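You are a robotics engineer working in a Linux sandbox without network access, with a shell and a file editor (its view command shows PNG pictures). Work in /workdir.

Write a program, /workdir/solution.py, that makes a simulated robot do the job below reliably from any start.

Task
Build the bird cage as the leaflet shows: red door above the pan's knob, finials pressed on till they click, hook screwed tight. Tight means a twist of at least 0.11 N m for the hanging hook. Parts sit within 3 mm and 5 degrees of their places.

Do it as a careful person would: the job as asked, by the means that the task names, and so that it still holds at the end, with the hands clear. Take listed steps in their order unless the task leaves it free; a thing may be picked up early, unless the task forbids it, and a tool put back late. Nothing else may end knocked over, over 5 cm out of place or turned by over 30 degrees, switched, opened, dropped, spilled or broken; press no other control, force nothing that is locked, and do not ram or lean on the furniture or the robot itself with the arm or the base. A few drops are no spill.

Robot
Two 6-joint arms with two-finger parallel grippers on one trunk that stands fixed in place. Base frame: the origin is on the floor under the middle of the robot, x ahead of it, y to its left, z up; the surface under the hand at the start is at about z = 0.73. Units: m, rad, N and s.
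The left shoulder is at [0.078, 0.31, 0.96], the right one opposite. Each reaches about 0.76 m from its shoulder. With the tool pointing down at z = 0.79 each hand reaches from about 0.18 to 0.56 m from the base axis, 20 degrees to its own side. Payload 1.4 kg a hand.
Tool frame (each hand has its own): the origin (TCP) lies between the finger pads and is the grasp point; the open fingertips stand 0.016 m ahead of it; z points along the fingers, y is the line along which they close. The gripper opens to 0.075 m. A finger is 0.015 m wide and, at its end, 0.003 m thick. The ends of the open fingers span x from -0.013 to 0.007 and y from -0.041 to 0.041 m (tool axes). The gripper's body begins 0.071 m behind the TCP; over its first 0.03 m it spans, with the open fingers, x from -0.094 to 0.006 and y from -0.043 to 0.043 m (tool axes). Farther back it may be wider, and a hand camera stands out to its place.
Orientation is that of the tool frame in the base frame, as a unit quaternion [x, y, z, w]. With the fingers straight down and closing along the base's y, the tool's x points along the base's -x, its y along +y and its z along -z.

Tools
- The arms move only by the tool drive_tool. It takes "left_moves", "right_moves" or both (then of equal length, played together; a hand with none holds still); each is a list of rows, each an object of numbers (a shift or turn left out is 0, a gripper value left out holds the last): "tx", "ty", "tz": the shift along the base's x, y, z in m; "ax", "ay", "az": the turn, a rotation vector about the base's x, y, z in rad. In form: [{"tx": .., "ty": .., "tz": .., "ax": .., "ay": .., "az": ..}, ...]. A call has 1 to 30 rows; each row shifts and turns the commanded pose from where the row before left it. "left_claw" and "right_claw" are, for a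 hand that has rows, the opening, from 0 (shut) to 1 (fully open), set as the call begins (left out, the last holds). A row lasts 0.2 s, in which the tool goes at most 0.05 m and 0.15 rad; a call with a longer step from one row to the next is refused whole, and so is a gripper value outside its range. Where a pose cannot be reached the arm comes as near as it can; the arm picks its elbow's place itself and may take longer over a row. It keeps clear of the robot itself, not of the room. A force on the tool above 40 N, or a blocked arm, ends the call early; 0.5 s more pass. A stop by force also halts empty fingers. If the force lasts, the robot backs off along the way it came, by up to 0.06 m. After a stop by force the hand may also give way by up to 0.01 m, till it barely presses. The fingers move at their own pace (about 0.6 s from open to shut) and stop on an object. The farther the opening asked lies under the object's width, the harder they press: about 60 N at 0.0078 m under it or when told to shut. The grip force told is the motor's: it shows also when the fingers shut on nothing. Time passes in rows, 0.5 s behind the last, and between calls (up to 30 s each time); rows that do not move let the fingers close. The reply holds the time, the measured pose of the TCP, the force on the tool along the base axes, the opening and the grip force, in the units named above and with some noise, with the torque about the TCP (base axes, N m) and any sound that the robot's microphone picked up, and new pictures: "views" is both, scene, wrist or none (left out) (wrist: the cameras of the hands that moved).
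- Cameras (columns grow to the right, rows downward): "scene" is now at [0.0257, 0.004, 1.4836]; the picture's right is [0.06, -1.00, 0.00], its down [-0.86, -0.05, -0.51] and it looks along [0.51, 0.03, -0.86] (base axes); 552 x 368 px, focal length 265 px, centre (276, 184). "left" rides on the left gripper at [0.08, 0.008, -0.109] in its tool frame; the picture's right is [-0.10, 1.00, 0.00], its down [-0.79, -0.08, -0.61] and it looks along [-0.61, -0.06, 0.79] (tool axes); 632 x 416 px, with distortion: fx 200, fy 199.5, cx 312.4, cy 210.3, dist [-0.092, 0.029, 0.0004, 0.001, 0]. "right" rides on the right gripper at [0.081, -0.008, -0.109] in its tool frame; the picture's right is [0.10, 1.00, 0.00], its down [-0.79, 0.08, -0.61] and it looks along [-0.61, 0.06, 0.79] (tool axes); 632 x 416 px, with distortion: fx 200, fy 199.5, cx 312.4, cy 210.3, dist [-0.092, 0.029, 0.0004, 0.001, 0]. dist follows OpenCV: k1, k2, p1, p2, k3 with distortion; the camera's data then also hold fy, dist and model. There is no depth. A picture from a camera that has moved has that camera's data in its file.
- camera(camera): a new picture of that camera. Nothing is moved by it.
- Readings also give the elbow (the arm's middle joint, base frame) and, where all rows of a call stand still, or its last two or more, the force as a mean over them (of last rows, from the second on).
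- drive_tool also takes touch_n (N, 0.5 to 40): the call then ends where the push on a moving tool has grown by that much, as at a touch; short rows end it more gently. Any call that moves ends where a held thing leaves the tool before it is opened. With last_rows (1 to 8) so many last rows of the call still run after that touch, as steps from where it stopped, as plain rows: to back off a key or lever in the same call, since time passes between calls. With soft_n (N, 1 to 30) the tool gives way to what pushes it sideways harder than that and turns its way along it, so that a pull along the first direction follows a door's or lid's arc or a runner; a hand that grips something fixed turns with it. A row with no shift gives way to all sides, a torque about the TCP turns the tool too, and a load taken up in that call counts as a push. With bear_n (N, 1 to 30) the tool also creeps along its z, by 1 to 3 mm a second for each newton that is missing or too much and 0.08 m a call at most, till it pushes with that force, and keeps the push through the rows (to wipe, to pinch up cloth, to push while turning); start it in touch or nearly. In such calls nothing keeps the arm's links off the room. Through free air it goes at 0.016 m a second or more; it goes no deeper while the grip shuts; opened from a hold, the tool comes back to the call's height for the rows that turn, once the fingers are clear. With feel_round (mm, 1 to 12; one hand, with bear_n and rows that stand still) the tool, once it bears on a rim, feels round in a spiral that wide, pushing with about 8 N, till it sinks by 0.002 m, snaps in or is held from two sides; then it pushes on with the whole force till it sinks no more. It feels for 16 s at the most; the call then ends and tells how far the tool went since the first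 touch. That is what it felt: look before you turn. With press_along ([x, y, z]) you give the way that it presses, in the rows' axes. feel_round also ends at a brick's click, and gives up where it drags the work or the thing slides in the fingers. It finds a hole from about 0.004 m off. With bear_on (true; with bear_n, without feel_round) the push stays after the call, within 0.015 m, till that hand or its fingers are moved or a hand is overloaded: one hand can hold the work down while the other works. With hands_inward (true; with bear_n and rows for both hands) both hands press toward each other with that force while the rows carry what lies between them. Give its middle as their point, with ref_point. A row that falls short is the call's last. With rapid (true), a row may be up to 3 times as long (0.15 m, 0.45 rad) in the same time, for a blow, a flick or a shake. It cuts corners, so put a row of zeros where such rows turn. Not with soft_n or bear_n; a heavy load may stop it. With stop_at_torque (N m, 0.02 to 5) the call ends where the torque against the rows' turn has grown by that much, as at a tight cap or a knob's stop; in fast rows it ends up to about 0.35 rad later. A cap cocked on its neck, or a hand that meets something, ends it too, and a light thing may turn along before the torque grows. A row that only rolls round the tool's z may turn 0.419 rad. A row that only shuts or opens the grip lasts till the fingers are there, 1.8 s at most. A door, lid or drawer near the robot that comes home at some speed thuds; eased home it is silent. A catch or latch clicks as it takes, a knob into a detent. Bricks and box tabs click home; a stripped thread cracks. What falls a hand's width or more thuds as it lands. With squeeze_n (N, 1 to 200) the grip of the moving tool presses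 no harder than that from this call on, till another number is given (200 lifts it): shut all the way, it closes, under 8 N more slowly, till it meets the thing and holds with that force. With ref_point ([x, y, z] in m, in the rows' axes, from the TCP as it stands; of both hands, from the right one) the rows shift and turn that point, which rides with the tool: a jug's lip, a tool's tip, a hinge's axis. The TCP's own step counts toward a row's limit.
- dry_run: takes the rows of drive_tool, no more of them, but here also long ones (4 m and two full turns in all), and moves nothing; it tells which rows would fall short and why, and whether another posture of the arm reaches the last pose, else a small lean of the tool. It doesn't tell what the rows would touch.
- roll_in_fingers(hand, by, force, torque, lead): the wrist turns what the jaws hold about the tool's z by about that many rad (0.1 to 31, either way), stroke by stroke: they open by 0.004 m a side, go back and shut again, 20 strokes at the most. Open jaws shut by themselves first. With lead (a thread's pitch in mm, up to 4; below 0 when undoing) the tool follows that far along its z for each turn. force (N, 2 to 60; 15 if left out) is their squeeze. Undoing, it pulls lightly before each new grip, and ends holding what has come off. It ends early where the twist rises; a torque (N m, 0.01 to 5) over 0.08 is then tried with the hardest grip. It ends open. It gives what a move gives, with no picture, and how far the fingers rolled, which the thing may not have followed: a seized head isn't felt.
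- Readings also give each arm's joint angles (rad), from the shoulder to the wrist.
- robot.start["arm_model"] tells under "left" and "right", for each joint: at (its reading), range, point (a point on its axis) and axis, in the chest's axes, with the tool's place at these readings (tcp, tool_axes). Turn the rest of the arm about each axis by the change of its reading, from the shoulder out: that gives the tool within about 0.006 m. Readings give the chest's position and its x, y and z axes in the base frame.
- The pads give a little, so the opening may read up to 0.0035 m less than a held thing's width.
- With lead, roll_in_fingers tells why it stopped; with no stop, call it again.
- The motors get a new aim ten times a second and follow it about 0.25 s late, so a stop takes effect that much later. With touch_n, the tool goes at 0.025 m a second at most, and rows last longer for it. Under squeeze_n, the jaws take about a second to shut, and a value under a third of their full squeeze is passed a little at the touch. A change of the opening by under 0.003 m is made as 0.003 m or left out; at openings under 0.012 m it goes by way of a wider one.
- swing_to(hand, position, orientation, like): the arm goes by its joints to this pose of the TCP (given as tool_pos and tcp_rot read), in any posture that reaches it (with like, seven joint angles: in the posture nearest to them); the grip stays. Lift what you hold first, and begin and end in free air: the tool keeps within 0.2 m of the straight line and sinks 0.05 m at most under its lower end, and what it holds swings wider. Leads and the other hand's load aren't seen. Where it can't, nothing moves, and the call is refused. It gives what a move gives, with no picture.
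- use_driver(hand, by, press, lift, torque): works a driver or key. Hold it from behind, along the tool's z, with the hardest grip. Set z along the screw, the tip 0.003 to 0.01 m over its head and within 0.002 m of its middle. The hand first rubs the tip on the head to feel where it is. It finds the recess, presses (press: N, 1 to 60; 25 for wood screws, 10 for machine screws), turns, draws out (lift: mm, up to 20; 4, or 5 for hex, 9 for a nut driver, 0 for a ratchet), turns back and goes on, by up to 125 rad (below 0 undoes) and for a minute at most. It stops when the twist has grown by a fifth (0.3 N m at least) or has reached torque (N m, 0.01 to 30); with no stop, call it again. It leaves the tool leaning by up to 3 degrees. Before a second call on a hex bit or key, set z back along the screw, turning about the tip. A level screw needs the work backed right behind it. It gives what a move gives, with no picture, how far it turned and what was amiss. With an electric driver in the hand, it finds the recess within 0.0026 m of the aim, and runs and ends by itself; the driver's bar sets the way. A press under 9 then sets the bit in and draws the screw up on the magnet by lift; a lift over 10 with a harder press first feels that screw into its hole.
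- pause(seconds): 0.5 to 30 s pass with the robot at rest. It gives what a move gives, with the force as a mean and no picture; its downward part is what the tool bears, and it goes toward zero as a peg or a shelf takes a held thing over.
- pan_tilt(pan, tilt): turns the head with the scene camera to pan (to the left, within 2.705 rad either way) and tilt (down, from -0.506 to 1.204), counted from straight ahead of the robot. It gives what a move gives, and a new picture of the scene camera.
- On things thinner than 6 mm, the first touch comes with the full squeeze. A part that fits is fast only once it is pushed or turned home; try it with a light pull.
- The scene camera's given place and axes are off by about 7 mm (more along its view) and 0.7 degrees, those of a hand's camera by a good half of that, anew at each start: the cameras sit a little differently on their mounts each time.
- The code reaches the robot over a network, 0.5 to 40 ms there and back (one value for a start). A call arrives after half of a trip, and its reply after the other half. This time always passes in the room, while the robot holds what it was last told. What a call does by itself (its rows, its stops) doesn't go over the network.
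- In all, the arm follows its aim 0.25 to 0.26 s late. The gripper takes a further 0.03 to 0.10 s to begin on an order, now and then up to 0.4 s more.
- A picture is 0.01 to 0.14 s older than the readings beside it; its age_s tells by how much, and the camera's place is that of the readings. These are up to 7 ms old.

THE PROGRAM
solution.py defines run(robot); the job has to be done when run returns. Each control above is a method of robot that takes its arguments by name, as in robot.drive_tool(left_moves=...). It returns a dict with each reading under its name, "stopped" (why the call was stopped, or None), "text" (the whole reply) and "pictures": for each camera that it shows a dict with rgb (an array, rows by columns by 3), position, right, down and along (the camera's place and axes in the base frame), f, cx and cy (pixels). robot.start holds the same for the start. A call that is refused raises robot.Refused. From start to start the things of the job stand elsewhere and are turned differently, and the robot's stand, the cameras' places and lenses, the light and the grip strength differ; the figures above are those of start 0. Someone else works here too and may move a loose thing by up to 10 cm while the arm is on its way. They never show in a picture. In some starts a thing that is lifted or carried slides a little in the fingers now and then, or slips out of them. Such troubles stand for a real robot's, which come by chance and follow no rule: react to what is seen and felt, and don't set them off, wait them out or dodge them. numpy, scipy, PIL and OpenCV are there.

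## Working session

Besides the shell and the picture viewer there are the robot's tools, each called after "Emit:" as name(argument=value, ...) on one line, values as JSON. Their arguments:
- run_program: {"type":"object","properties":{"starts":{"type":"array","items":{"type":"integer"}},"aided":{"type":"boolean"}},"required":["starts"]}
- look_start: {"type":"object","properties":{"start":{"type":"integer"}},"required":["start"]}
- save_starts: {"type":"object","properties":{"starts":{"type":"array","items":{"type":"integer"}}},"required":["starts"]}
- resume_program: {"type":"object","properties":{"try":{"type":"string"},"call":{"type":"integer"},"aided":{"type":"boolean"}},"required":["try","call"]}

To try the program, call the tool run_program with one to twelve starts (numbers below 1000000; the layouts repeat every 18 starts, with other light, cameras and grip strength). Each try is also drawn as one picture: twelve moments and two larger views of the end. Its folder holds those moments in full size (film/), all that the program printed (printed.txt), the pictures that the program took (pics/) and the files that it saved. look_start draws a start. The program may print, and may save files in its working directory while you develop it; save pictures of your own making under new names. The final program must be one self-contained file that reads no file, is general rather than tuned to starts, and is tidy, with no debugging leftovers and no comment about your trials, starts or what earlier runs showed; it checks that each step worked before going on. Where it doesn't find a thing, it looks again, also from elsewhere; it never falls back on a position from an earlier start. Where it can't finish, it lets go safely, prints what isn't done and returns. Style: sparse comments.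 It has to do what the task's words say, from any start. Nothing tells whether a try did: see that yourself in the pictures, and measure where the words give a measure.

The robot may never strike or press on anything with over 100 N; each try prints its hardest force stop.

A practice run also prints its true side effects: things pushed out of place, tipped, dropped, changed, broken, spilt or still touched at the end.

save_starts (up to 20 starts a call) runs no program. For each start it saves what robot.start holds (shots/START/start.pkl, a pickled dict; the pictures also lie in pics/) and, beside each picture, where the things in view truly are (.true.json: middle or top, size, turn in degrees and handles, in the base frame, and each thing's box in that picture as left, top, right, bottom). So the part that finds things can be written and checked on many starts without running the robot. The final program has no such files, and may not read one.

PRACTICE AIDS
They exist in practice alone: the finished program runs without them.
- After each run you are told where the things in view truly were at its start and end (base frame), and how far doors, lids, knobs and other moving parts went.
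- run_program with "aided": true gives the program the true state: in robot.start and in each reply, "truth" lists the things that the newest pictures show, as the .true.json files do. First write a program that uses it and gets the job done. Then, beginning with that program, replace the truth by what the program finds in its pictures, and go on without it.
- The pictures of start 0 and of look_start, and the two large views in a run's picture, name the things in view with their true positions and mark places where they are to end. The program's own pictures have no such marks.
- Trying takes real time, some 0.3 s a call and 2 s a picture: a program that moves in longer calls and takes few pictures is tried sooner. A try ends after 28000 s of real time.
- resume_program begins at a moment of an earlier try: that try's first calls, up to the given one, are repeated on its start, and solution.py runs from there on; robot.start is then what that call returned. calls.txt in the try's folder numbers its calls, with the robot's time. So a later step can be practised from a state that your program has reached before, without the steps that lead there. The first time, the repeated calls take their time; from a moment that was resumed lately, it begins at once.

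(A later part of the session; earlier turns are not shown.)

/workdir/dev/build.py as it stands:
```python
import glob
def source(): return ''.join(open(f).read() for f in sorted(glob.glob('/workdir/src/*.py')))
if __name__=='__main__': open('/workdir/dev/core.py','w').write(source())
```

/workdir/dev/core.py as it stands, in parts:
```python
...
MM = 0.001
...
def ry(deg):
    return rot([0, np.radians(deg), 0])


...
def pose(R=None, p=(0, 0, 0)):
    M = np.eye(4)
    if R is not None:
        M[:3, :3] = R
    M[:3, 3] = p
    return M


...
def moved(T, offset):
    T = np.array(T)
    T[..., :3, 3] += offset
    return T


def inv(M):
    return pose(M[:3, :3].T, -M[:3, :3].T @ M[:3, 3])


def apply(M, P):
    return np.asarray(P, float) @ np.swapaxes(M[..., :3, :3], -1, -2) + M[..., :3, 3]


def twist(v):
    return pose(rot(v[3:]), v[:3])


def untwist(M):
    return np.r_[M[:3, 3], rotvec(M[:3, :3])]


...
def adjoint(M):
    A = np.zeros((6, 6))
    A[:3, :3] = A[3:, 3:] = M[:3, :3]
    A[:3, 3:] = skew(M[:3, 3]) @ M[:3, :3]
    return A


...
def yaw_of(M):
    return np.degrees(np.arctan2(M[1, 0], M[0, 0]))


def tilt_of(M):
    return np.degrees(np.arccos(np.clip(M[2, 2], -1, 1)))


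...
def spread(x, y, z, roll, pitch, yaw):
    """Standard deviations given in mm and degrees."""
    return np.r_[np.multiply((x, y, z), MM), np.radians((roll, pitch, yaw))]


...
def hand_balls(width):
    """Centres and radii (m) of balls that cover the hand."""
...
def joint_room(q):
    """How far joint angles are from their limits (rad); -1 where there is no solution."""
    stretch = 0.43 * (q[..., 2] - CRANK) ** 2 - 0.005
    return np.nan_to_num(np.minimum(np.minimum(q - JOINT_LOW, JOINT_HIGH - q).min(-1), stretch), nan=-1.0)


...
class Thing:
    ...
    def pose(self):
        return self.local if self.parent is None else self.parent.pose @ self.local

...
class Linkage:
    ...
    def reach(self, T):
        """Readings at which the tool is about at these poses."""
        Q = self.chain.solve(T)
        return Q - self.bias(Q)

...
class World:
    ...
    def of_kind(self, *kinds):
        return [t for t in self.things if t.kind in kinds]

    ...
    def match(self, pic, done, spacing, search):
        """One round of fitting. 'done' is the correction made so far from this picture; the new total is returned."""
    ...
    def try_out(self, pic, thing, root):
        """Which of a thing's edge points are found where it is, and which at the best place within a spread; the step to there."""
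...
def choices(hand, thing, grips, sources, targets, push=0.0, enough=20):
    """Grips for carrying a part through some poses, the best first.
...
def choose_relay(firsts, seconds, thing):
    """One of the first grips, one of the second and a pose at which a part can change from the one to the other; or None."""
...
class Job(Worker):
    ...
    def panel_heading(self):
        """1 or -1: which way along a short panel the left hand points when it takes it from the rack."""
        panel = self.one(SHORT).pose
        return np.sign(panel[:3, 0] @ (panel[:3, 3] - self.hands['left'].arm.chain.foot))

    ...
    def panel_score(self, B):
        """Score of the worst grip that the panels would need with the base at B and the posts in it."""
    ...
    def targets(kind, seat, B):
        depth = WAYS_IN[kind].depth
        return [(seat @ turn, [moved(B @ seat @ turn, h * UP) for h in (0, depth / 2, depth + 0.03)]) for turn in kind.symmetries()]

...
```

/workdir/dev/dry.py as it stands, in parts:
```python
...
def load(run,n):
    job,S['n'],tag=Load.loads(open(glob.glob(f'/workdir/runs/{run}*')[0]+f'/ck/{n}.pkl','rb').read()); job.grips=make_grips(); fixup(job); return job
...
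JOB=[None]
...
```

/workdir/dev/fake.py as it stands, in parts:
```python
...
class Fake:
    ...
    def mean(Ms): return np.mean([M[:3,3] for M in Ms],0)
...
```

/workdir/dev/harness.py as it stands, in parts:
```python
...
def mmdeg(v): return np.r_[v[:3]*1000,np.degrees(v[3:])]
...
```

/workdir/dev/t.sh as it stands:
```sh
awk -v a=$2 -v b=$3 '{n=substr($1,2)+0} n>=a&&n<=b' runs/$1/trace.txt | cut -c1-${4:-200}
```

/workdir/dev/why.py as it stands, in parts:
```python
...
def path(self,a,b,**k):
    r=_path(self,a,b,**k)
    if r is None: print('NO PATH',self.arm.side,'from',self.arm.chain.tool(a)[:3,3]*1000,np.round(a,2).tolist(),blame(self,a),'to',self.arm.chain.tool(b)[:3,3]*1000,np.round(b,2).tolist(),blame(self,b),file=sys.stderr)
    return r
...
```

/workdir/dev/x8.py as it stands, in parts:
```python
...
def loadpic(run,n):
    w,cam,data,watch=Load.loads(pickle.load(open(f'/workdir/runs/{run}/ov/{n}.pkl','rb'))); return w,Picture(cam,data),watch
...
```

```bash
cd /workdir && cat dev/harness.py; cat dev/x8.py; cat /tmp/p.py; ls runs | tail -30; df -h /workdir | tail -1
```

```text
"""Development wrapper: tracing, overlays, checkpoints."""
import sys,pickle,time,os,traceback,re
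sys.path.insert(0,'/workdir/dev')
import core
from core import *
np.set_printoptions(suppress=True,linewidth=200,precision=1)
S=dict(n=0,pic=0,t0=time.time(),job=None,time=0)
def log(*a):
    with open('trace.txt','a') as f: print(f"[{S['n']}]",*a,file=f)
core.log=log
def mmdeg(v): return np.r_[v[:3]*1000,np.degrees(v[3:])]
core.mmdeg=mmdeg
def overlay(w,pic):
    raw=pic.raw; im=cv2.resize(raw[:,:,::-1],None,fx=2,fy=2,interpolation=cv2.INTER_CUBIC)
    im=(255*(im/255.)**0.8).astype(np.uint8); o=w.outline(pic,4)
    if len(o.uv):
        o.scan(4); a=o.agree(np.zeros(len(o.uv)))
        for uv,g in zip(o.uv,a): cv2.circle(im,tuple(np.round(((uv+.5)*2-.5)*8).astype(int)),5,(0,255,0) if g>.5 else (255,0,255),-1,cv2.LINE_AA,3)
    return im if pic.camera=='scene' else im[::-1,::-1]
_pi=Picture.__init__
def pi(self,camera,data): _pi(self,camera,data); self.raw=data['rgb']; self.data={k:v for k,v in data.items()}
Picture.__init__=pi
_see=World.see
def see(self,pic,watch=()):
    before={t:t.local for t in self.things}; cam=self.camera_pose(pic)
    os.makedirs('ov',exist_ok=True)
    if S.get('keep'): pickle.dump((Dump.dumps((self,pic.camera,pic.data,watch))),open(f"ov/{S['n']}.pkl",'wb'))
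    r=_see(self,pic,watch)
    e=mmdeg(untwist(inv(cam)@self.camera_pose(pic)))
    log('see',pic.camera,'inn %.1f %.2f'%(np.linalg.norm(e[:3]),np.linalg.norm(e[3:])),*[f"{t.kind.name}:{t.fit:.2f}/{t.points} {mmdeg(untwist(inv(before[t])@t.local))}" for t in watch])
    cv2.imwrite(f"ov/{S['n']}.jpg",overlay(self,pic),[1,88]); return r
World.see=see
_call=Rig.call
def call(self,name,**k):
    S['n']+=1; r=_call(self,name,**k); S['time']=r.get('time_s',S['time'])
    if 'truth' in r: S['truth']=r['truth']
    if name!='camera':
        h='left' if 'left_moves' in k or k.get('hand')=='left' else 'right'
        extra=[l for l in r['text'].split('\n') if not re.match(r'(time_s|left_|right_|chest|head pan|(left|right) joints allow)',l)]
        log(name,h[0],len(k.get(h+'_moves',())),{a:(round(b,2) if isinstance(b,float) else b) for a,b in k.items() if 'moves' not in a and a!='views'} or '','t',S['time'],'F',r.get(h+'_force'),'w %.1f'%(1000*r.get(h+'_gripper_width',0)),*extra)
    return r
Rig.call=call
KINDS={k:v for k,v in vars(core).items() if isinstance(v,Kind)}
class Dump(pickle.Pickler):
    def persistent_id(self,o):
        if isinstance(o,Kind):
            for k,v in KINDS.items():
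                if v is o: return k
        if isinstance(o,(Picture,)) or (S['job'] is not None and o is S['job'].rig.robot): return 'none'
    @staticmethod
    def dumps(o):
        import io; f=io.BytesIO(); Dump(f).dump(o); return f.getvalue()
class Load(pickle.Unpickler):
    def persistent_load(self,p): return KINDS.get(p)
    @staticmethod
    def loads(b):
        import io; return Load(io.BytesIO(b)).load()
def checkpoint(job,tag):
    os.makedirs('ck',exist_ok=True); rep=job.rig.reply; job.rig.reply=None; pat=job.patterns; job.patterns={}
    open(f"ck/{S['n']}.pkl",'wb').write(Dump.dumps((job,S['n'],tag))); job.rig.reply=rep; job.patterns=pat
    log('== checkpoint',tag,'real %.0f'%(time.time()-S['t0']))
core.checkpoint=checkpoint
def truth_of(job):
    out=[]
    for t in (S.get('truth') or {}).get('things',[]) if isinstance(S.get('truth'),dict) else (S.get('truth') or []):
        out.append('%s %s %s'%(t['name'],np.round(np.array(t['centre'])*1000).astype(int).tolist(),t.get('size')))
    return out
_fa=Worker.find_again
def fa(self,thing,pic):
    r=_fa(self,thing,pic)
    if pic.camera=='scene': log('truth',[l for l in truth_of(self) if thing.kind.name.split()[-1] in l])
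    return r
Worker.find_again=fa
def fixup(job):
    job.world.berth=0
    for h in job.hands.values():
        if not hasattr(h,'goal'): h.goal,h.lead=h.arm.q.copy(),h.command-h.arm.q
        if not hasattr(h,'strain'): h.strain=np.zeros(6)
        if not hasattr(h,'held'): h.held=h.choice=None; h.grip_width=0
    for t in job.world.things:
        if not hasattr(t,'home'): t.home=None; t.astray=False
        if not getattr(t,'votes',None):
            t.votes,t.turned={},0
            if t.kind in (BASE,SHORT,LONG,DOOR): t.votes={f:10.*(f==(t.kind,0)) for f in ([(BASE, 0), (BASE, 180)] if t.kind is BASE else [(SHORT, 0), (SHORT, 180), (LONG, 0), (DOOR, 0)])}
    if os.path.exists('/workdir/dev/fix.py'): exec(open('/workdir/dev/fix.py').read())
def begin(robot,resume=None):
    S['keep']=True
    if resume and robot.start.get('time_s',1)>0:
        job,S['n'],tag=Load.loads(open('/workdir/runs/%s/ck/%d.pkl'%resume,'rb').read()); job.rig.robot=robot; job.grips=make_grips(); fixup(job)
    else: job=Job(robot)
    S['job']=job; return job
import sys; sys.path.insert(0,'/workdir/dev')
from dry import *
def loadpic(run,n):
    w,cam,data,watch=Load.loads(pickle.load(open(f'/workdir/runs/{run}/ov/{n}.pkl','rb'))); return w,Picture(cam,data),watch
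def tint(w,pic,thing):
    mesh=thing.kind.mesh; view=inv(w.camera_pose(pic))
    marks=mesh.quads[np.isin(mesh.stuff,(RED,WOOD))]
    if not len(marks): return 0,0
    P=apply(view@thing.pose,marks.reshape(-1,3)); xy=P[:,:2]/np.maximum(P[:,2:],.01); low,high=np.clip((xy.min(0),xy.max(0)),-1.6,1.6)
    xy=np.stack(np.meshgrid(*(np.arange(a,b,1.5/pic.f[0]) for a,b in zip(low,high))),-1).reshape(-1,2)
    _,body,stuff,_=cast(xy,w.bodies(pic)); uv=pic.bend(xy); k=(body==w.things.index(thing))&np.isin(stuff,(RED,WOOD))&pic.inside(uv)
    if not k.any(): return 0,0
    l=likeness(tones(pic.sample(uv[k])),stuff[k]); return k.sum(),l.mean()
if __name__=='__main__':
  for run in sys.argv[1].split():
    print(run)
    for f in sorted(int(os.path.basename(f)[:-4]) for f in glob.glob(f'/workdir/runs/{run}/ov/*.pkl')):
        w,pic,watch=loadpic(run,f)
        if not(f<23 or any(t.kind is RACK for t in watch)): continue
        L=[t for t in w.of_kind(LONG,DOOR) if not t.seated]
        if not L: continue
        _see=harness._see; _see(w,pic,watch); out=[]
        for t in L:
            for u in L: u.kind=LONG
            t.kind=DOOR; out.append('%4d %.2f'%tint(w,pic,t))
        for t in w.of_kind(SHORT):
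            if t.seated: continue
            a=tint(w,pic,t); t.local=t.local@at(0,0,0,180); out.append('   %4d %.2f/%4d %.2f'%(a+tint(w,pic,t))); t.local=t.local@at(0,0,0,180)
        print(f,pic.camera,*out)
import sys; sys.path.insert(0,'/workdir/dev')
from x8 import *
import harness
def wide(run,n):
    w,pic,watch=loadpic(run,n); t=[t for t in w.things if t.in_hand][0]
    harness._see(w,pic,[]) if 0 else None
    L=t.local.copy(); w.match(pic,np.zeros(len(w.cov)),6,True); t.local=L; found=[]
    g=inv(t.pose)[:3,:3]@UP; C=pose(None,inv(L)[:3,3]); t0=time.time()
    for d,a in product(range(-6,37,6),range(-24,25,6)):
        t.local=L@C@pose(ry(a),-g*d*MM)@inv(C)
        s,m,step=w.try_out(pic,t,adjoint(C)*spread(2,1,2,1,2,1))
        X=inv(C)@inv(L)@t.local@twist(step)@C
        found.append(((m-.5).sum(),m.mean(),len(m),mmdeg(untwist(X))))
    print(run,n,t.kind.name,pic.camera,'%.1fs'%(time.time()-t0))
    for f in sorted(found,key=lambda f:-f[0])[:5]: print('   %.0f %.2f %d'%f[:3],f[3])
for r,n in (('023_start46',274),('023_start46',276),('023_start46',278),('023_start46',290),('023_start36',287),('023_start42',425),('023_start42',427),('023_start42',428),('023_start42',430),('023_start41',246)):
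    try: wide(r,n)
    except Exception as e: print(r,n,e)
015_start22
016_start22
017_start22
018_start22
019_start18
019_start19
019_start20
019_start21
020_start1
021_start18
021_start19
021_start20
021_start21
022_start18
022_start19
022_start20
022_start21
023_start36
023_start37
023_start38
023_start39
023_start40
023_start41
023_start42
023_start43
023_start44
023_start45
023_start46
023_start47
fake
/dev/vda        252G   20G   62G  25% /
```

```bash
cd /workdir && grep -H "slipped out" runs/0*/trace.txt | cut -c1-150; cat dev/slides.py; python3 dev/slides.py "023" 6 2>&1 | cut -c1-170 | head -70
```

```text
runs/019_start18/trace.txt:[403] TROUBLE the door panel slipped out
runs/022_start20/trace.txt:[104] TROUBLE the base slipped out
runs/022_start21/trace.txt:[260] TROUBLE the short panel slipped out
runs/022_start21/trace.txt:[449] TROUBLE the roof slipped out
runs/022_start21/trace.txt:[531] TROUBLE the finial slipped out
runs/023_start36/trace.txt:[288] TROUBLE the short panel slipped out
runs/023_start37/trace.txt:[81] TROUBLE the base slipped out
runs/023_start38/trace.txt:[25] TROUBLE the base slipped out
runs/023_start44/trace.txt:[82] TROUBLE the grate slipped out
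import re,glob,sys,numpy as np
for f in sorted(glob.glob(f'/workdir/runs/{sys.argv[1]}*/trace.txt')):
    L=open(f).read().split('\n'); held=False; out=[]; w0=None
    for l in L:
        m=re.search(r' t ([\d.]+) .* w ([\d.]+)',l)
        if "_claw': 0.0" in l and 'squeeze' in l: held=True; t0=float(m[1]); w0=float(m[2]); side=l.split()[2]
        elif '_claw' in l or 'TROUBLE' in l: held=False
        if m: t=float(m[1])
        if m and held and l.split()[2]==side and abs(float(m[2])-w0)>0.35: out.append(f"{l.split()[0]} +{t-t0:.1f}s width {w0}->{m[2]}"); w0=float(m[2])
        if ' see ' in l:
            for m in re.finditer(r'([a-z][a-z ]+):(\d\.\d\d)/(\d+) \[([^\]]*)\]',l):
                v=np.array(m[4].split(),float); name=m[1].strip()
                if held and name not in('base',) and (np.abs(v[:3]).max()>3 or np.abs(v[3:5]).max()>3): out.append(f"{l.split()[0]} +{t-t0:.1f}s {name}:{m[2]}/{m[3]} {np.round(v).astype(int).tolist()}")
    print(f.split('/')[-2],len(out),*out[:int(sys.argv[2])],sep=' | ')
023_start36 | 4 | [286] +1.9s width 5.0->4.6 | [287] +1.9s short panel:0.60/83 [-11, -4, -4, -1, 4, -2] | [288] +9.5s width 4.6->0.0 | [347] +1.9s short panel:0.35/110 [4
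023_start37 | 1 | [78] +1.7s width 32.4->25.6
023_start38 | 1 | [22] +1.5s width 32.3->25.3
023_start39 | 0
023_start40 | 0
023_start41 | 3 | [245] +2.0s width 5.3->4.9 | [394] +2.0s width 5.3->4.9 | [496] +1.7s width 16.4->16.8
023_start42 | 4 | [61] +6.4s width 32.4->32.8 | [430] +11.1s door panel:0.76/135 [-6, 0, -3, 0, 2, 0] | [433] +13.4s door panel:0.72/148 [-5, 1, -2, 0, 2, 0] | [439] +20.
023_start43 | 0
023_start44 | 1 | [82] +1.6s width 38.6->0.0
023_start45 | 0
023_start46 | 1 | [143] +6.5s width 35.2->34.6
023_start47 | 0
```

```bash
cd /workdir && for x in "019_start18 396 403" "022_start21 254 260" "022_start21 441 449" "022_start21 524 531" "023_start44 78 82" "023_start46 270 275"; do echo "== $x"; bash dev/t.sh $x 190; done; ls runs/022_start21; head -c 1500 runs/022_start21/printed.txt
```

```text
== 019_start18 396 403
[396] drive_tool r 16  t 608.0 F [-0.3, 0.2, 0.2] w 23.9
[397] drive_tool l 19 {'left_claw': 0.32} t 612.4 F [0.4, -1.3, -0.5] w 23.9
[398] see left inn 0.3 0.11 rack:0.84/576 [-0.1 -0.   0.  -0.  -0.   0. ] door panel:0.95/73 [ 0.  0.  0.  0. -0. -0.]
[399] drive_tool l 4  t 614.0 F [0.0, 0.3, 0.6] w 23.9
[400] see left inn 1.6 0.22 door panel:0.88/81 [ 0.  0. -0.  0. -0. -0.]
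[401] drive_tool l 6  t 616.0 F [-0.7, 0.1, 0.6] w 23.9
[402] drive_tool l 1 {'squeeze_n': 200, 'left_claw': 0.0} t 616.9 F [-0.1, 0.6, 0.2] w 5.2
[403] drive_tool l 7  t 618.8 F [0.6, -0.4, -1.0] w 0.0 stopped in row 7 (left hand): the held thing left the tool; the commanded pose is now the measured one
[403] TROUBLE the door panel slipped out
[403] == checkpoint trouble real 804
== 022_start21 254 260
[254] drive_tool l 19 {'left_claw': 0.32} t 408.4 F [-0.1, 0.0, -0.7] w 24.2
[255] see left inn 0.5 0.12 rack:0.41/89 [ 0. -0.  0. -0.  0. -0.] short panel:0.85/130 [-0. -0.  0. -0.  0.  0.]
[255] expect short panel 130 0.85
[256] drive_tool l 4  t 410.1 F [-1.2, -0.3, -0.4] w 24.2
[257] see left inn 1.2 0.18 short panel:0.89/167 [-0.  0. -0. -0.  0.  0.]
[258] drive_tool l 6  t 412.0 F [-0.7, 0.1, 0.4] w 24.2
[259] drive_tool l 1 {'squeeze_n': 200, 'left_claw': 0.0} t 412.9 F [0.6, 0.0, 1.0] w 5.0
[260] drive_tool l 7  t 414.6 F [0.1, -0.2, -0.9] w 0.0 stopped in row 7 (left hand): the held thing left the tool; the commanded pose is now the measured one
[260] TROUBLE the short panel slipped out
[260] == checkpoint trouble real 484
== 022_start21 441 449
[441] drive_tool r 13 {'right_claw': 0.58} t 699.0 F [-1.9, 0.0, -0.1] w 44.2
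[442] see right inn 1.6 0.29 roof:0.95/316 [-0.1  0.1 -0.   0.   0.  -0. ]
[442] expect roof 316 0.95
[443] drive_tool r 3  t 700.5 F [0.0, -0.4, 0.1] w 44.2
[444] see right inn 1.4 0.25 roof:0.93/344 [ 0.  -0.1 -0.   0.   0.  -0. ]
[445] drive_tool r 5  t 702.4 F [-0.4, 0.6, 0.3] w 44.2
[446] drive_tool r 1 {'squeeze_n': 200, 'right_claw': 0.0} t 703.8 F [-0.7, -0.8, 1.3] w 27.0
[447] drive_tool r 7  t 705.7 F [-0.4, -0.2, -2.3] w 27.0
[448] see right inn 0.2 0.05 roof:0.89/348 [ 0.7 -0.4  0.1 -0.2 -0.2 -0.1]
[449] drive_tool r 20  t 711.8 F [-0.8, 0.1, -1.0] w 0.0 heard: thud stopped in row 6 (right hand): the held thing left the tool; the commanded pose is now the measured one
[449] TROUBLE the roof slipped out
[449] == checkpoint trouble real 871
== 022_start21 524 531
[524] see right inn 1.1 0.37 strip:0.34/64 [-0.1 -0.1 -0.  -0.  -0.  -0. ] finial:0.98/29 [0. 0. 0. 0. 0. 0.]
[524] expect finial 29 0.98
[525] drive_tool r 4  t 817.2 F [0.1, -0.4, 0.0] w 31.8
[526] see right inn 0.5 0.13 finial:0.97/34 [ 0.  0.  0.  0. -0. -0.]
[527] drive_tool r 5  t 818.9 F [-0.4, 0.1, 0.6] w 31.8
[528] drive_tool r 1 {'squeeze_n': 200, 'right_claw': 0.0} t 819.8 F [0.0, -0.3, 1.8] w 16.3
[529] drive_tool r 6  t 821.5 F [0.0, 0.0, -0.3] w 16.3
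[530] see right inn 0.3 0.12 finial:0.77/32 [-0.  -0.  -0.1  0.   0.   0.1]
[531] drive_tool r 14  t 824.3 F [-0.6, -0.3, -0.7] w 0.0 heard: thud stopped in row 10 (right hand): the held thing left the tool; the commanded pose is now the measured one
[531] TROUBLE the finial slipped out
[531] == checkpoint trouble real 1018
== 023_start44 78 82
[78] drive_tool r 3  t 135.1 F [-0.7, -0.6, 0.9] w 55.2
[79] see right inn 0.6 0.22 grate:0.88/859 [0.1 0.2 0.1 0.  0.  0. ]
[80] drive_tool r 6  t 137.3 F [0.7, 0.5, -0.7] w 55.2
[81] drive_tool r 1 {'squeeze_n': 200, 'right_claw': 0.0} t 138.7 F [-0.1, 0.6, 1.7] w 38.6
[82] drive_tool r 7  t 140.3 F [-0.2, 0.2, -0.5] w 0.0 stopped in row 7 (right hand): the held thing left the tool; the commanded pose is now the measured one
[82] TROUBLE the grate slipped out
[82] == checkpoint trouble real 212
== 023_start46 270 275
[270] see left inn 0.3 0.09 short panel:0.91/99 [-0. -0.  0. -0.  0. -0.]
[271] drive_tool l 5  t 401.6 F [-0.2, -1.0, 0.2] w 24.3
[272] drive_tool l 1 {'squeeze_n': 200, 'left_claw': 0.0} t 402.6 F [-0.6, -1.5, 1.3] w 5.1
[273] drive_tool l 7  t 404.5 F [0.1, 0.7, -1.3] w 5.1
[274] see left inn 1.0 0.12 short panel:0.58/92 [ 0.2 -1.5  0.5 -0.5 -0.1 -0.1]
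[274] relay [350. -60. 861.] -90.00000000000001
[275] drive_tool l 24  t 416.0 F [0.7, -1.5, 0.0] w 5.1
calls.txt
ck
film
film.png
ov
pics
printed.txt
solution.py
trace.txt
File "solution.py", line 13, in run
    job.k=k; job.attempt(step); job.k=k+1; checkpoint(job,f'step {k} done')
             ~~~~~~~~~~~^^^^^^
  File "/workdir/dev/core.py", line 2509, in attempt
    self.recover()
    ~~~~~~~~~~~~^^
  File "/workdir/dev/core.py", line 1949, in recover
    raise Trouble(f'the {thing.kind.name} is nowhere to be seen')
core.Trouble: the finial is nowhere to be seen
```

```bash
cd /workdir && grep -H "not where it was" runs/0*/trace.txt | cut -c1-120; ls runs/023_start39/ck | sort -n | tr '\n' ' '; grep -n "fit \|work pose\|relay\|TROUBLE\|slid " runs/023_start39/trace.txt | cut -c1-160 | head -50; cat dev/why.py; cat dev/dry.py | head -80
```

```text
runs/023_start36/trace.txt:[337] TROUBLE the short panel is not where it was
runs/023_start39/trace.txt:[260] TROUBLE the short panel is not where it was
13.pkl 43.pkl 49.pkl 79.pkl 85.pkl 88.pkl 101.pkl 111.pkl 124.pkl 134.pkl 147.pkl 158.pkl 171.pkl 181.pkl 194.pkl 204.pkl 217.pkl 228.pkl 241.pkl 260.pkl 268.pkl 275.pkl 282.pkl 21:[13] fit pan left 0.09 tilt 20 [ 30.  -72.5  13.4] 0.0
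73:[49] work pose [   420.      60.     727.1 285000. ] 0.21 0.35 -2.1
74:[49] fit grate right 0.16 tilt 15 [-40.    0.   12.5] -149.99999999999997
86:[59] work pose [   370.      40.     727.6 285000. ] 0.35 0.35 -2.1
96:[67] slid [-3.4  8.6 -1.4 -0.3 -0.   0.8] [ 2.   0.2 -3.2]
99:[69] slid [ 0.6 -1.7 -0.6 -0.3  0.1 -0.1] [ 1.6  0.5 -1.4]
102:[71] slid [ 0.8 -2.6 -0.9 -0.3  0.1 -0.1] [ 0.5  2.  -0.5]
105:[73] slid [ 0.6 -1.2 -0.3 -0.2  0.2 -0.1] [ 0.2  1.6 -0.9]
108:[75] slid [ 0.4 -1.  -0.1 -0.2  0.2 -0.2] [-0.4  0.1 -2.3]
114:[79] work pose [   370.      40.     726.6 285000. ] 0.35 0.35 0.35
135:[92]    slid [ 1.5  1.  -3.6] [ 3.  -2.6  0.1] [1.2 0.4 0.3]
151:[101] fit cup right 0.16 tilt 30 [ 0.  0. 27.] 90.0
170:[115]    slid [ 1.6  1.1 -4.7] [ 8.1 -8.4 -0.1] [-0.1  1.   0. ]
186:[124] fit cup right 0.12 tilt 45 [ 0.  0. 27.] -90.00000000000001
205:[138]    slid [ 1.8 -0.9 -5.9] [ 8.7 -8.6 -0.3] [-0.5 -1.  -0.2]
221:[147] fit post left 0.24 tilt 50 [  0.   0. 130.] 0.0
241:[162]    slid [ 0.6 -0.2 -4.8] [ 8.9 -8.8  0.2] [ 0.7 -1.1 -0.1]
257:[171] fit post left 0.24 tilt 50 [  0.   0. 130.] 0.0
276:[185]    slid [ 1.   0.3 -5.6] [ 9.  -8.9 -0.2] [ 1.1 -0.8 -0.5]
292:[194] fit post left 0.24 tilt 50 [  0.   0. 130.] 0.0
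311:[208]    slid [ 0.8  0.9 -3.3] [ 9.  -8.9  0.1] [ 1.1 -1.6  0.7]
327:[217] fit post left 0.24 tilt 40 [  0.   0. 130.] 0.0
347:[232]    slid [ 0.8 -0.  -3.9] [-9.2 -8.6 -0.1] [-0.9 -1.6 -0.8]
363:[241] fit short panel left 0.24 tilt 35 [ 40.   0. 132.] 0.0
381:[257] fit short panel left 0.25 tilt 35 [-20.   0. 132.] 180.0
386:[260] TROUBLE the short panel is not where it was
404:[268] TROUBLE the short panel is nowhere to be seen
421:[275] TROUBLE the short panel is nowhere to be seen
438:[282] TROUBLE the short panel is nowhere to be seen
import sys; sys.path.insert(0,'/workdir/dev')
from dry import *
import io,contextlib
def blame(space,q):
    out=[]; ob=space.obstacles; ot=space.other
    for o in ob:
        space.obstacles=[o]; space.other=None; g=space.clearance(q)[0]
        if g<0.008: out.append((o[0].name,round(float(g)*1000,1)))
    space.obstacles=[]; space.other=ot; out.append(('arm/table',round(space.clearance(q)[0]*1000,1))); space.obstacles=ob; return out
_path=Space.path
def path(self,a,b,**k):
    r=_path(self,a,b,**k)
    if r is None: print('NO PATH',self.arm.side,'from',self.arm.chain.tool(a)[:3,3]*1000,np.round(a,2).tolist(),blame(self,a),'to',self.arm.chain.tool(b)[:3,3]*1000,np.round(b,2).tolist(),blame(self,b),file=sys.stderr)
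    return r
Space.path=path
if __name__=='__main__':
  for s in eval(sys.argv[1]):
    job=load('fake',s); out=[]; core.log=lambda *a:out.append(a)
    try:
        with contextlib.redirect_stdout(io.StringIO()): go(job)
    except Trouble as e:
        print(s,job.k,e,[a for a in out if a[0]=='fit'][-1],[f.name for f in traceback.extract_tb(e.__traceback__)][2:])
        open(f'/workdir/runs/fake/ck/{100+s}.pkl','wb').write(Dump.dumps((job,0,'fail')))
"""Offline: run steps from a checkpoint against a kinematic stand-in (no pictures)."""
import sys,os; sys.path.insert(0,'/workdir/dev')
import build; open('/workdir/dev/core.py','w').write(build.source())
os.makedirs('/tmp/dry',exist_ok=True); os.chdir('/tmp/dry')
import harness; from harness import *
def load(run,n):
    job,S['n'],tag=Load.loads(open(glob.glob(f'/workdir/runs/{run}*')[0]+f'/ck/{n}.pkl','rb').read()); job.grips=make_grips(); fixup(job); return job
import glob
core.log=lambda *a:print(*a) if not str(a[0]).startswith('  ') else None
core.checkpoint=lambda *a:None
def follow(self,Q,pauses=(),trust=1,push=None,width=None,**k):
    self.goal=np.array(Q[-1]); self.arm.q=self.goal.copy(); S['rows']=S.get('rows',0)+len(Q)
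    if width is not None: self.arm.width=width
    self.rig.heard='heard: snap'
    return not('stop_at_torque' in k and JOB[0].one(HOOK).local[2,3]<.0475)
def drive(self,rows,width=None,**k):
    self.torque=np.array([0,0,.3]); self.rig.heard='heard: snap'
    if width is not None:
        self.arm.width=width
        if width==0:
            t=min(self.world.things,key=lambda t:(t.kind not in JOB[0].grips,t.kind.distance(apply(inv(t.pose),self.pose[None,:3,3]))[0]))
            self.arm.width=JOB[0].grips[t.kind].width
    return True
JOB=[None]
def look(self,*w):
    for t in self.world.things: t.fit,t.points=1,50
def tell_apart(self,pic):
    for t in self.undecided(): t.votes[t.kind,t.turned]+=20
    core.log('told')
Job.tell_apart=tell_apart
Hand.follow=follow; Hand.drive=drive; Hand.look=look
def go(job,stop=99):
    JOB[0]=job
    for k,(name,step) in enumerate(job.steps()):
        if k<job.k or k>=stop: continue
        t=time.time(); S['rows']=0; step(); job.k=k+1; print('-- step',k,'%.1fs'%(time.time()-t),'rows',S['rows'])
if __name__=='__main__': go(load(sys.argv[1],int(sys.argv[2])))
```

```bash
cd /workdir && cat > /tmp/p.py <<'E'
import sys; sys.path.insert(0,'/workdir/dev')
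from why import *
job=load('023_start39',241); JOB[0]=job
np.set_printoptions(precision=2)
base=job.one(BASE); print(base.pose[:3,3],yaw_of(base.pose))
for t in job.world.of_kind(SHORT,RACK,LONG,DOOR): print(t.kind.name,t.pose[:3,3],yaw_of(t.pose))
print('panel score',job.panel_score(base.pose),job.panel_heading())
for t in job.world.of_kind(SHORT):
  src=[t.pose,moved(t.pose,.042*UP)]
  for h in job.hands.values():
    f=choices(h,t,job.grips[SHORT],[],[(None,src)],enough=60)
    print('take',h.side,[(round(c.frame[0,3]*1000),round(yaw_of(c.frame)),round(180-tilt_of(c.pose)),round(c.score,2)) for c in f[:8]],len(f))
for seat in SEATS[SHORT]:
  for h in job.hands.values():
    f=choices(h,t,job.grips[SHORT],[],job.targets(SHORT,seat,base.pose),enough=60)
    print('seat',seat[0,3],h.side,[(round(c.frame[0,3]*1000),round(yaw_of(c.frame)),round(180-tilt_of(c.pose)),round(c.score,2)) for c in f[:8]],len(f))
E
python3 /tmp/p.py 2>&1 | sed 's/np.float64//g'; cat src/d_arm.py
```

```text
[0.37 0.04 0.73] -74.79248154103773
rack [0.5  0.45 0.72] 12.11550154123069
short panel [0.52 0.38 0.73] 12.147849375756607
short panel [0.51 0.43 0.73] 12.179437169873966
plain panel [0.5  0.48 0.73] 12.128403552449768
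door panel [0.49 0.53 0.73] 12.2144889737208
panel score -0.0032051883668200096 1.0
take left [(-40, 0, 35, (0.25)), (-20, 0, 35, (0.25)), (0, 0, 35, (0.25)), (20, 0, 35, (0.25)), (40, 0, 35, (0.25)), (-20, 0, 45, (0.22)), (-20, 0, 25, (0.22)), (-40, 0, 45, (0.22))] 30
take right [] 0
take left [(-40, 0, 35, (0.25)), (-20, 0, 35, (0.25)), (0, 0, 35, (0.25)), (20, 0, 35, (0.25)), (40, 0, 35, (0.25)), (-20, 0, 45, (0.22)), (-20, 0, 25, (0.22)), (-40, 0, 45, (0.22))] 30
take right [] 0
seat -0.09 left [(-20, 180, 35, (0.25)), (0, 180, 35, (0.23)), (-20, 180, 45, (0.22)), (-20, 180, 55, (0.19)), (0, 180, 45, (0.18)), (-40, 180, 35, (0.16)), (20, 180, 35, (0.13)), (-40, 180, 45, (0.07))] 15
seat -0.09 right [(-20, 180, 55, (0.19)), (0, 180, 45, (-0.0)), (-20, 180, 65, (-0.09)), (-40, 180, 55, (-0.15))] 4
seat 0.09 left [(20, 0, 55, (0.02)), (20, 0, 65, (-0.13)), (0, 0, 55, (-0.16)), (-20, 0, 55, (-0.18)), (-20, 0, 65, (-0.18)), (40, 0, 55, (-0.23))] 6
seat 0.09 right [(-20, 0, 35, (0.25)), (0, 0, 35, (0.25)), (20, 0, 35, (0.25)), (0, 0, 45, (0.22)), (20, 0, 45, (0.22)), (20, 0, 55, (0.19)), (-20, 0, 45, (0.17)), (40, 0, 35, (0.17))] 21


# ---------------------------------------------------------------- arm kinematics

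UPPER, FORE, WRIST, CRANK = 0.264, 0.2523, 0.0739, 0.24
WRIST_TO_TCP = np.array([0.0445, 0.0, 0.166])
JOINT_LOW = np.array([-1.7, -1.5, 0.37, -1.536, -1.4, -2.059])
JOINT_HIGH = np.array([1.7, 2.0, 2.85, 1.536, 1.4, 2.059])
STIFFNESS = np.array([70.0, 70.0, 70.0, 11.0, 10.0, 9.0])


class Chain:
    """Joints: azimuth, shoulder, elbow, wrist pitch, wrist yaw, roll. Works on stacks of poses."""

    def __init__(self, start, side):
        points = np.array(start['arm_model'][side]['point'])
        self.foot = np.r_[points[0, :2], points[1, 2]] + start['chest position']
        self.sign = 1 if side == 'right' else -1

    def joints(self, reading):
        q, s = np.array(reading), self.sign
        return np.array([s * q[0], q[1], q[3], q[4], s * (np.pi / 2 - q[5]), s * q[6]])

    def frames(self, q):
        """Tool poses, and a point on each joint's axis with that axis."""
        a, shoulder, elbow, pitch, yaw, roll = np.moveaxis(np.asarray(q, float)[..., None], -2, 0)
        out = np.concatenate([np.cos(a), np.sin(a), 0 * a], -1)
        left = np.cross(UP, out)

        def lean(angle):
            return out * np.sin(angle) + UP * np.cos(angle)

        S = self.foot + 0.02 * out
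        E = S + UPPER * lean(shoulder)
        P = E + FORE * lean(shoulder + elbow - CRANK)
        ahead, pivot = lean(shoulder + elbow + pitch), lean(shoulder + elbow + pitch + np.pi / 2)
        W = P + WRIST * ahead
        z = ahead * np.cos(yaw) + left * np.sin(yaw)
        x = pivot * np.cos(roll) + np.cross(z, pivot) * np.sin(roll)
        T = np.zeros(z.shape[:-1] + (4, 4))
        T[..., :3, :3] = np.stack([x, np.cross(z, x), z], -1)
        T[..., :3, 3] = W + T[..., :3, :3] @ WRIST_TO_TCP
        T[..., 3, 3] = 1
        points = np.stack([self.foot + 0 * S, S, E, P, W, W], -2)
        return T, points, np.stack([UP + 0 * S, left, left, left, -pivot, z], -2)

    def tool(self, q):
        return self.frames(q)[0]

    def solve(self, T):
        """Joint angles for tool poses; NaN beyond the arm's length."""
        x, z = T[..., :3, 0], T[..., :3, 2]
        W = T[..., :3, 3] - T[..., :3, :3] @ WRIST_TO_TCP - self.foot
        a = np.arctan2(W[..., 1], W[..., 0])
        out = np.stack([np.cos(a), np.sin(a), 0 * a], -1)
        lean = np.arctan2((z * out).sum(-1), z[..., 2]) % (2 * np.pi)
        yaw = np.arcsin(np.clip((z * np.cross(UP, out)).sum(-1), -1, 1))
        pivot = out * np.cos(lean)[..., None] - UP * np.sin(lean)[..., None]
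        roll = np.arctan2((np.cross(pivot, x) * z).sum(-1), (pivot * x).sum(-1))
        r, h = (W * out).sum(-1) - 0.02 - WRIST * np.sin(lean), W[..., 2] - WRIST * np.cos(lean)
        c = (r * r + h * h - UPPER ** 2 - FORE ** 2) / (2 * UPPER * FORE)
        bend = np.where(np.abs(c) <= 1, np.arccos(np.clip(c, -1, 1)), np.nan)
        shoulder = np.arctan2(r, h) - np.arctan2(FORE * np.sin(bend), UPPER + FORE * np.cos(bend))
        return np.stack([a, shoulder, bend + CRANK, lean - shoulder - bend - CRANK, yaw, roll], -1)

    def jacobian(self, q):
        """Twist of the tool, in its own frame, per radian of each joint."""
        T, points, axes = self.frames(q)
        return np.r_[T[:3, :3].T @ np.cross(axes, T[:3, 3] - points).T, T[:3, :3].T @ axes.T]

    def torques(self, q, force, point=(0, 0, 0)):
        """Joint torques that make a point of the tool push with this force (base axes)."""
        T, points, axes = self.frames(q)
        return (np.cross(apply(T, point)[..., None, :] - points, force) * axes).sum(-1)

    def gravity(self, q, load):
        """Rough torque on each joint from the links and from a load (kg) at the tool."""
        T, points, axes = self.frames(q)
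        centres = np.array([points[1:3].mean(0), points[2:4].mean(0), points[3], apply(T, (-0.035, 0, -0.11)), T[:3, 3]])
        weights = np.outer([1.5, 1.0, 0.5, 0.9, load], -9.8 * UP)
        borne = np.array([1, 2, 3, 5, 5]) >= np.arange(6)[:, None]
        return ((np.cross(centres - points[:, None], weights) * axes[:, None]).sum(2) * borne).sum(1)


def joint_room(q):
    """How far joint angles are from their limits (rad); -1 where there is no solution."""
    stretch = 0.43 * (q[..., 2] - CRANK) ** 2 - 0.005
    return np.nan_to_num(np.minimum(np.minimum(q - JOINT_LOW, JOINT_HIGH - q).min(-1), stretch), nan=-1.0)
```

```bash
cd /workdir && cat > /tmp/p.py <<'E'
import sys; sys.path.insert(0,'/workdir/dev')
from why import *
job=load('023_start39',241); JOB[0]=job
np.set_printoptions(precision=2)
base=job.one(BASE); t=job.one(SHORT); g=job.grips[SHORT]; L,R=job.hands.values()
src=[t.pose,moved(t.pose,.042*UP)]
F=choices(L,t,g,[],[(None,src)],enough=60); Sx=choices(R,t,g,[],job.targets(SHORT,SEATS[SHORT][0],base.pose),enough=60)
nm=lambda c:(round(c.frame[0,3]*1000),round(yaw_of(c.frame)),round(180-tilt_of(c.pose)))
balls=hand_balls(g.opening); radii=np.tile(balls[:,3],2)
places = np.array([pose(rz(yaw), (x, y, z - t.kind.high[2])) for x in (0.3, 0.35, 0.4, 0.45, 0.5) for y in (-0.06, 0, 0.06) for z in (0.9, 1.0, 1.06, 1.12) for yaw in range(0, 360, 15)])
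def postures(c):
    T = places @ c.pose
    Q = c.hand.arm.reach(np.array([moved(T, d * places[:, :3, :3] @ c.away) for d in (0, 0.025, 0.05)]))
    return c, Q, joint_room(Q).min(0), np.concatenate([apply(moved(c.pose, d * c.away), balls[:, :3]) for d in (0, 0.025)])
for (a, Qa, room_a, Pa), (b, Qb, room_b, Pb) in product(map(postures, F), map(postures, Sx)):
    room=np.minimum(room_a,room_b); gap=(cdist(Pa, Pb) - radii[:, None] - radii - (0.02) * (radii > 0)).min()
    if gap>0: print(nm(a),nm(b),round(gap*1000),round(room.max(),2),[(room[places[:,2,3].round(3)==z].max().round(2)) for z in np.unique(places[:,2,3].round(3))])
print(choose_relay(F,Sx,t))
E
python3 /tmp/p.py 2>&1 | sed 's/np.float64//g'
```

```text
(-40, 0, 35) (-20, 180, 65) 0 0.58 [(0.58), (0.4), (0.3), (0.01)]
(-20, 0, 45) (-20, 180, 65) 0 0.56 [(0.56), (0.51), (0.39), (0.29)]
(-40, 0, 45) (-20, 180, 55) 2 0.64 [(0.64), (0.56), (0.43), (0.14)]
(-40, 0, 45) (0, 180, 45) 2 0.7 [(0.7), (0.56), (0.32), (0.04)]
(-40, 0, 45) (-20, 180, 65) 1 0.56 [(0.56), (0.51), (0.38), (0.27)]
(-20, 0, 55) (-20, 180, 55) 0 0.6 [(0.55), (0.6), (0.56), (0.31)]
(-20, 0, 55) (0, 180, 45) 2 0.64 [(0.64), (0.6), (0.43), (0.15)]
(-20, 0, 55) (-20, 180, 65) 1 0.51 [(0.47), (0.51), (0.51), (0.39)]
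(-40, 0, 55) (-20, 180, 55) 2 0.56 [(0.52), (0.56), (0.53), (0.28)]
(-40, 0, 55) (0, 180, 45) 18 0.61 [(0.61), (0.56), (0.43), (0.15)]
(-40, 0, 55) (-20, 180, 65) 1 0.51 [(0.45), (0.51), (0.5), (0.37)]
(-40, 0, 55) (-40, 180, 55) 0 0.58 [(0.54), (0.58), (0.58), (0.35)]
(0, 0, 65) (0, 180, 45) 0 0.56 [(0.56), (0.54), (0.43), (0.25)]
(0, 0, 65) (-20, 180, 65) 0 0.48 [(0.42), (0.48), (0.48), (0.48)]
(-20, 0, 65) (-20, 180, 55) 1 0.55 [(0.5), (0.55), (0.53), (0.43)]
(-20, 0, 65) (0, 180, 45) 1 0.56 [(0.56), (0.54), (0.43), (0.25)]
(-20, 0, 65) (-20, 180, 65) 1 0.43 [(0.38), (0.43), (0.43), (0.43)]
(-40, 0, 65) (-20, 180, 55) 1 0.52 [(0.46), (0.52), (0.52), (0.38)]
(-40, 0, 65) (0, 180, 45) 16 0.52 [(0.51), (0.52), (0.38), (0.25)]
(-40, 0, 65) (-20, 180, 65) 0 0.39 [(0.35), (0.38), (0.39), (0.39)]
(-40, 0, 65) (-40, 180, 55) 1 0.52 [(0.46), (0.52), (0.52), (0.38)]
(<core.Choice object at 0x7f108abc83b0>, <core.Choice object at 0x7f108abc89e0>, array([[-0.  ,  1.  ,  0.  ,  0.35],
       [-1.  , -0.  ,  0.  ,  0.06],
       [ 0.  ,  0.  ,  1.  ,  0.86],
       [ 0.  ,  0.  ,  0.  ,  1.  ]]))
```

```bash
cd /workdir && cat > /tmp/p.py <<'E'
import sys; sys.path.insert(0,'/workdir/dev')
from x8 import *
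import harness
def wide(run,n,ref):
    w0,_,_=loadpic(run,ref); w,pic,watch=loadpic(run,n); t=[t for t in w.things if t.in_hand][0]
    L0=[t for t in w0.things if t.in_hand][0].local
    L=t.local.copy(); w.match(pic,np.zeros(len(w.cov)),6,True); t.local=L=L0; found=[]
    C=pose(None,inv(L)[:3,3]); t0=time.time()
    for x,d,a in product(range(-18,19,6),range(-6,37,6),range(-24,25,6)):
        t.local=L@C@pose(ry(a),(x*MM,0,-d*MM))@inv(C)
        s,m,step=w.try_out(pic,t,adjoint(C)*spread(2,1,2,1,2,1))
        X=inv(C)@inv(L)@t.local@twist(step)@C
        found.append(((m-.5).sum(),m.mean(),len(m),mmdeg(untwist(X))))
    print(run,n,t.kind.name,pic.camera,'%.1fs'%(time.time()-t0),'tcp',C[:3,3]*1000,'tool z',inv(L)[:3,2]*10)
    last=[]
    for f in sorted(found,key=lambda f:-f[0]):
        if all(np.abs(f[3]-l).max()>3 for l in last) and len(last)<3: print('   %.0f %.2f %d'%f[:3],f[3]); last.append(f[3])
for r,n,ref in (('023_start46',274,274),('023_start46',276,274),('023_start36',287,287),('023_start42',425,425),('023_start42',427,425),('023_start42',428,425)):
    try: wide(r,n,ref)
    except Exception as e: print(r,n,repr(e))
E
python3 /tmp/p.py; bash dev/t.sh 023_start42 420 431 170
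```

```text
023_start46 274 short panel left 9.3s tcp [-44.6   0.  131.4] tool z [ 7.  -0.  -7.1]
   33 0.92 79 [ -6.   -0.  -12.3  -0.2   6.2  -0.4]
   32 0.87 87 [-10.2   0.2 -11.   -0.2   5.6  -0.6]
   29 0.88 76 [ -1.5  -0.3 -13.6  -0.2   6.8  -0.3]
023_start46 276 short panel left 8.4s tcp [-44.6   0.  131.4] tool z [ 7.  -0.  -7.1]
   32 0.89 81 [ -6.1  -0.1 -12.4  -0.1   6.1  -0.1]
   29 0.89 76 [ -1.5  -0.3 -13.7  -0.2   6.7   0.1]
   28 0.82 86 [-10.4   0.1 -11.2  -0.1   5.5  -0.3]
023_start36 287 short panel left 9.4s tcp [-43.8   0.  131.3] tool z [ 5.7 -0.  -8.2]
   33 0.83 99 [-16.2   0.3 -17.7   0.    9.9  -0.4]
   30 0.80 100 [-17.8   0.4 -13.7   0.1  11.7  -0.7]
   30 0.83 91 [ -7.5  -0.5 -24.    0.    9.2   0.1]
023_start42 425 FileNotFoundError(2, 'No such file or directory')
023_start42 427 FileNotFoundError(2, 'No such file or directory')
023_start42 428 FileNotFoundError(2, 'No such file or directory')
[420] see left inn 1.1 0.29 rack:0.82/575 [-0.1  0.1 -0.  -0.  -0.   0. ] door panel:0.84/74 [-0.  0.  0.  0. -0. -0.]
[420] expect door panel 74 0.84
[421] drive_tool l 4  t 632.5 F [0.4, -0.2, -0.4] w 24.0
[422] see left inn 0.3 0.06 door panel:0.86/69 [ 0.  0.  0.  0. -0. -0.]
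[423] drive_tool l 6  t 634.5 F [-0.5, 0.3, 0.2] w 24.0
[424] drive_tool l 1 {'squeeze_n': 200, 'left_claw': 0.0} t 635.5 F [0.5, 0.0, 1.8] w 5.0
[425] drive_tool l 7  t 637.4 F [0.0, -0.3, -0.8] w 5.0
[426] see left inn 0.5 0.12 door panel:0.77/74 [-0.1 -0.4 -0.1 -0.2  0.1 -0. ]
[427] drive_tool l 22  t 643.1 F [-0.3, 0.0, -0.1] w 5.0
[428] see left inn 0.8 0.19 base:0.89/3 [-0. -0. -0.  0. -0.  0.] door panel:0.76/71 [-0.2 -0.3  0.  -0.1  0.1  0. ]
[429] drive_tool r 12  t 646.6 F [-0.4, -0.5, 0.2] w 24.0
[430] see right inn 0.5 0.20 door panel:0.76/135 [-6.2 -0.  -3.  -0.   2.3  0.2] base:0.85/88 [ 0.1 -0.  -0.   0.  -0.  -0. ]
[430] == checkpoint hover real 881
[431] drive_tool l 6  t 648.9 F [-0.5, 1.2, 3.9] w 5.0
```

```bash
cd /workdir && sed -n '449p;531p' runs/022_start21/calls.txt | cut -c1-300; cat > /tmp/p.py <<'E'
import sys; sys.path.insert(0,'/workdir/dev')
from x8 import *
for a,b in ((448,449),(530,531)):
    w,pic,_=loadpic('022_start21',a); t=[t for t in w.things if t.in_hand][0]; print(t.kind.name,'before',t.pose[:3,3]*1000)
    job=load('022_start21',b); t=[t for t in job.world.things if t.astray][0]; print(' at stop',t.pose[:3,3]*1000,tilt_of(t.pose), 'base',job.one(BASE).pose[:3,3]*1000)
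E
python3 /tmp/p.py; grep -n "find again\|truth" runs/022_start21/trace.txt | cut -c1-200
```

```text
449 711.8 s drive_tool
531 824.3 s drive_tool
roof before [ 475.3 -179.9  758.2]
 at stop [ 542.4 -165.1  907.8] 16.02825044537533 base [367.   36.  724.9]
finial before [ 423.5 -341.4  765.7]
 at stop [ 362.3 -122.9  930.4] 3.1705296402627403 base [366.5  35.4 724.7]
663:[451] find again roof scene 0.92 [ 510.9 -176.   723.4]
783:[533] find again finial scene 0.0 None
787:[535] find again finial right 0.0 None
792:[538] find again finial left 0.31 [ 328.  -107.4  725.9]
797:[541] find again finial right 0.0 None
802:[544] find again finial left 0.39 [ 412.9 -254.7  724.8]
809:[546] find again finial scene 0.0 None
813:[548] find again finial right 0.25 [ 324.8 -109.9  725.9]
818:[551] find again finial left 0.0 None
823:[554] find again finial right 0.22 [ 335.7 -170.5  725.8]
828:[557] find again finial left 0.4 [ 411.6 -254.7  724.7]
835:[559] find again finial scene 0.0 None
839:[561] find again finial right 0.0 None
844:[564] find again finial left 0.0 None
849:[567] find again finial right 0.24 [ 334.8 -162.8  725.8]
854:[570] find again finial left 0.42 [ 415.4 -255.7  724.7]
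```

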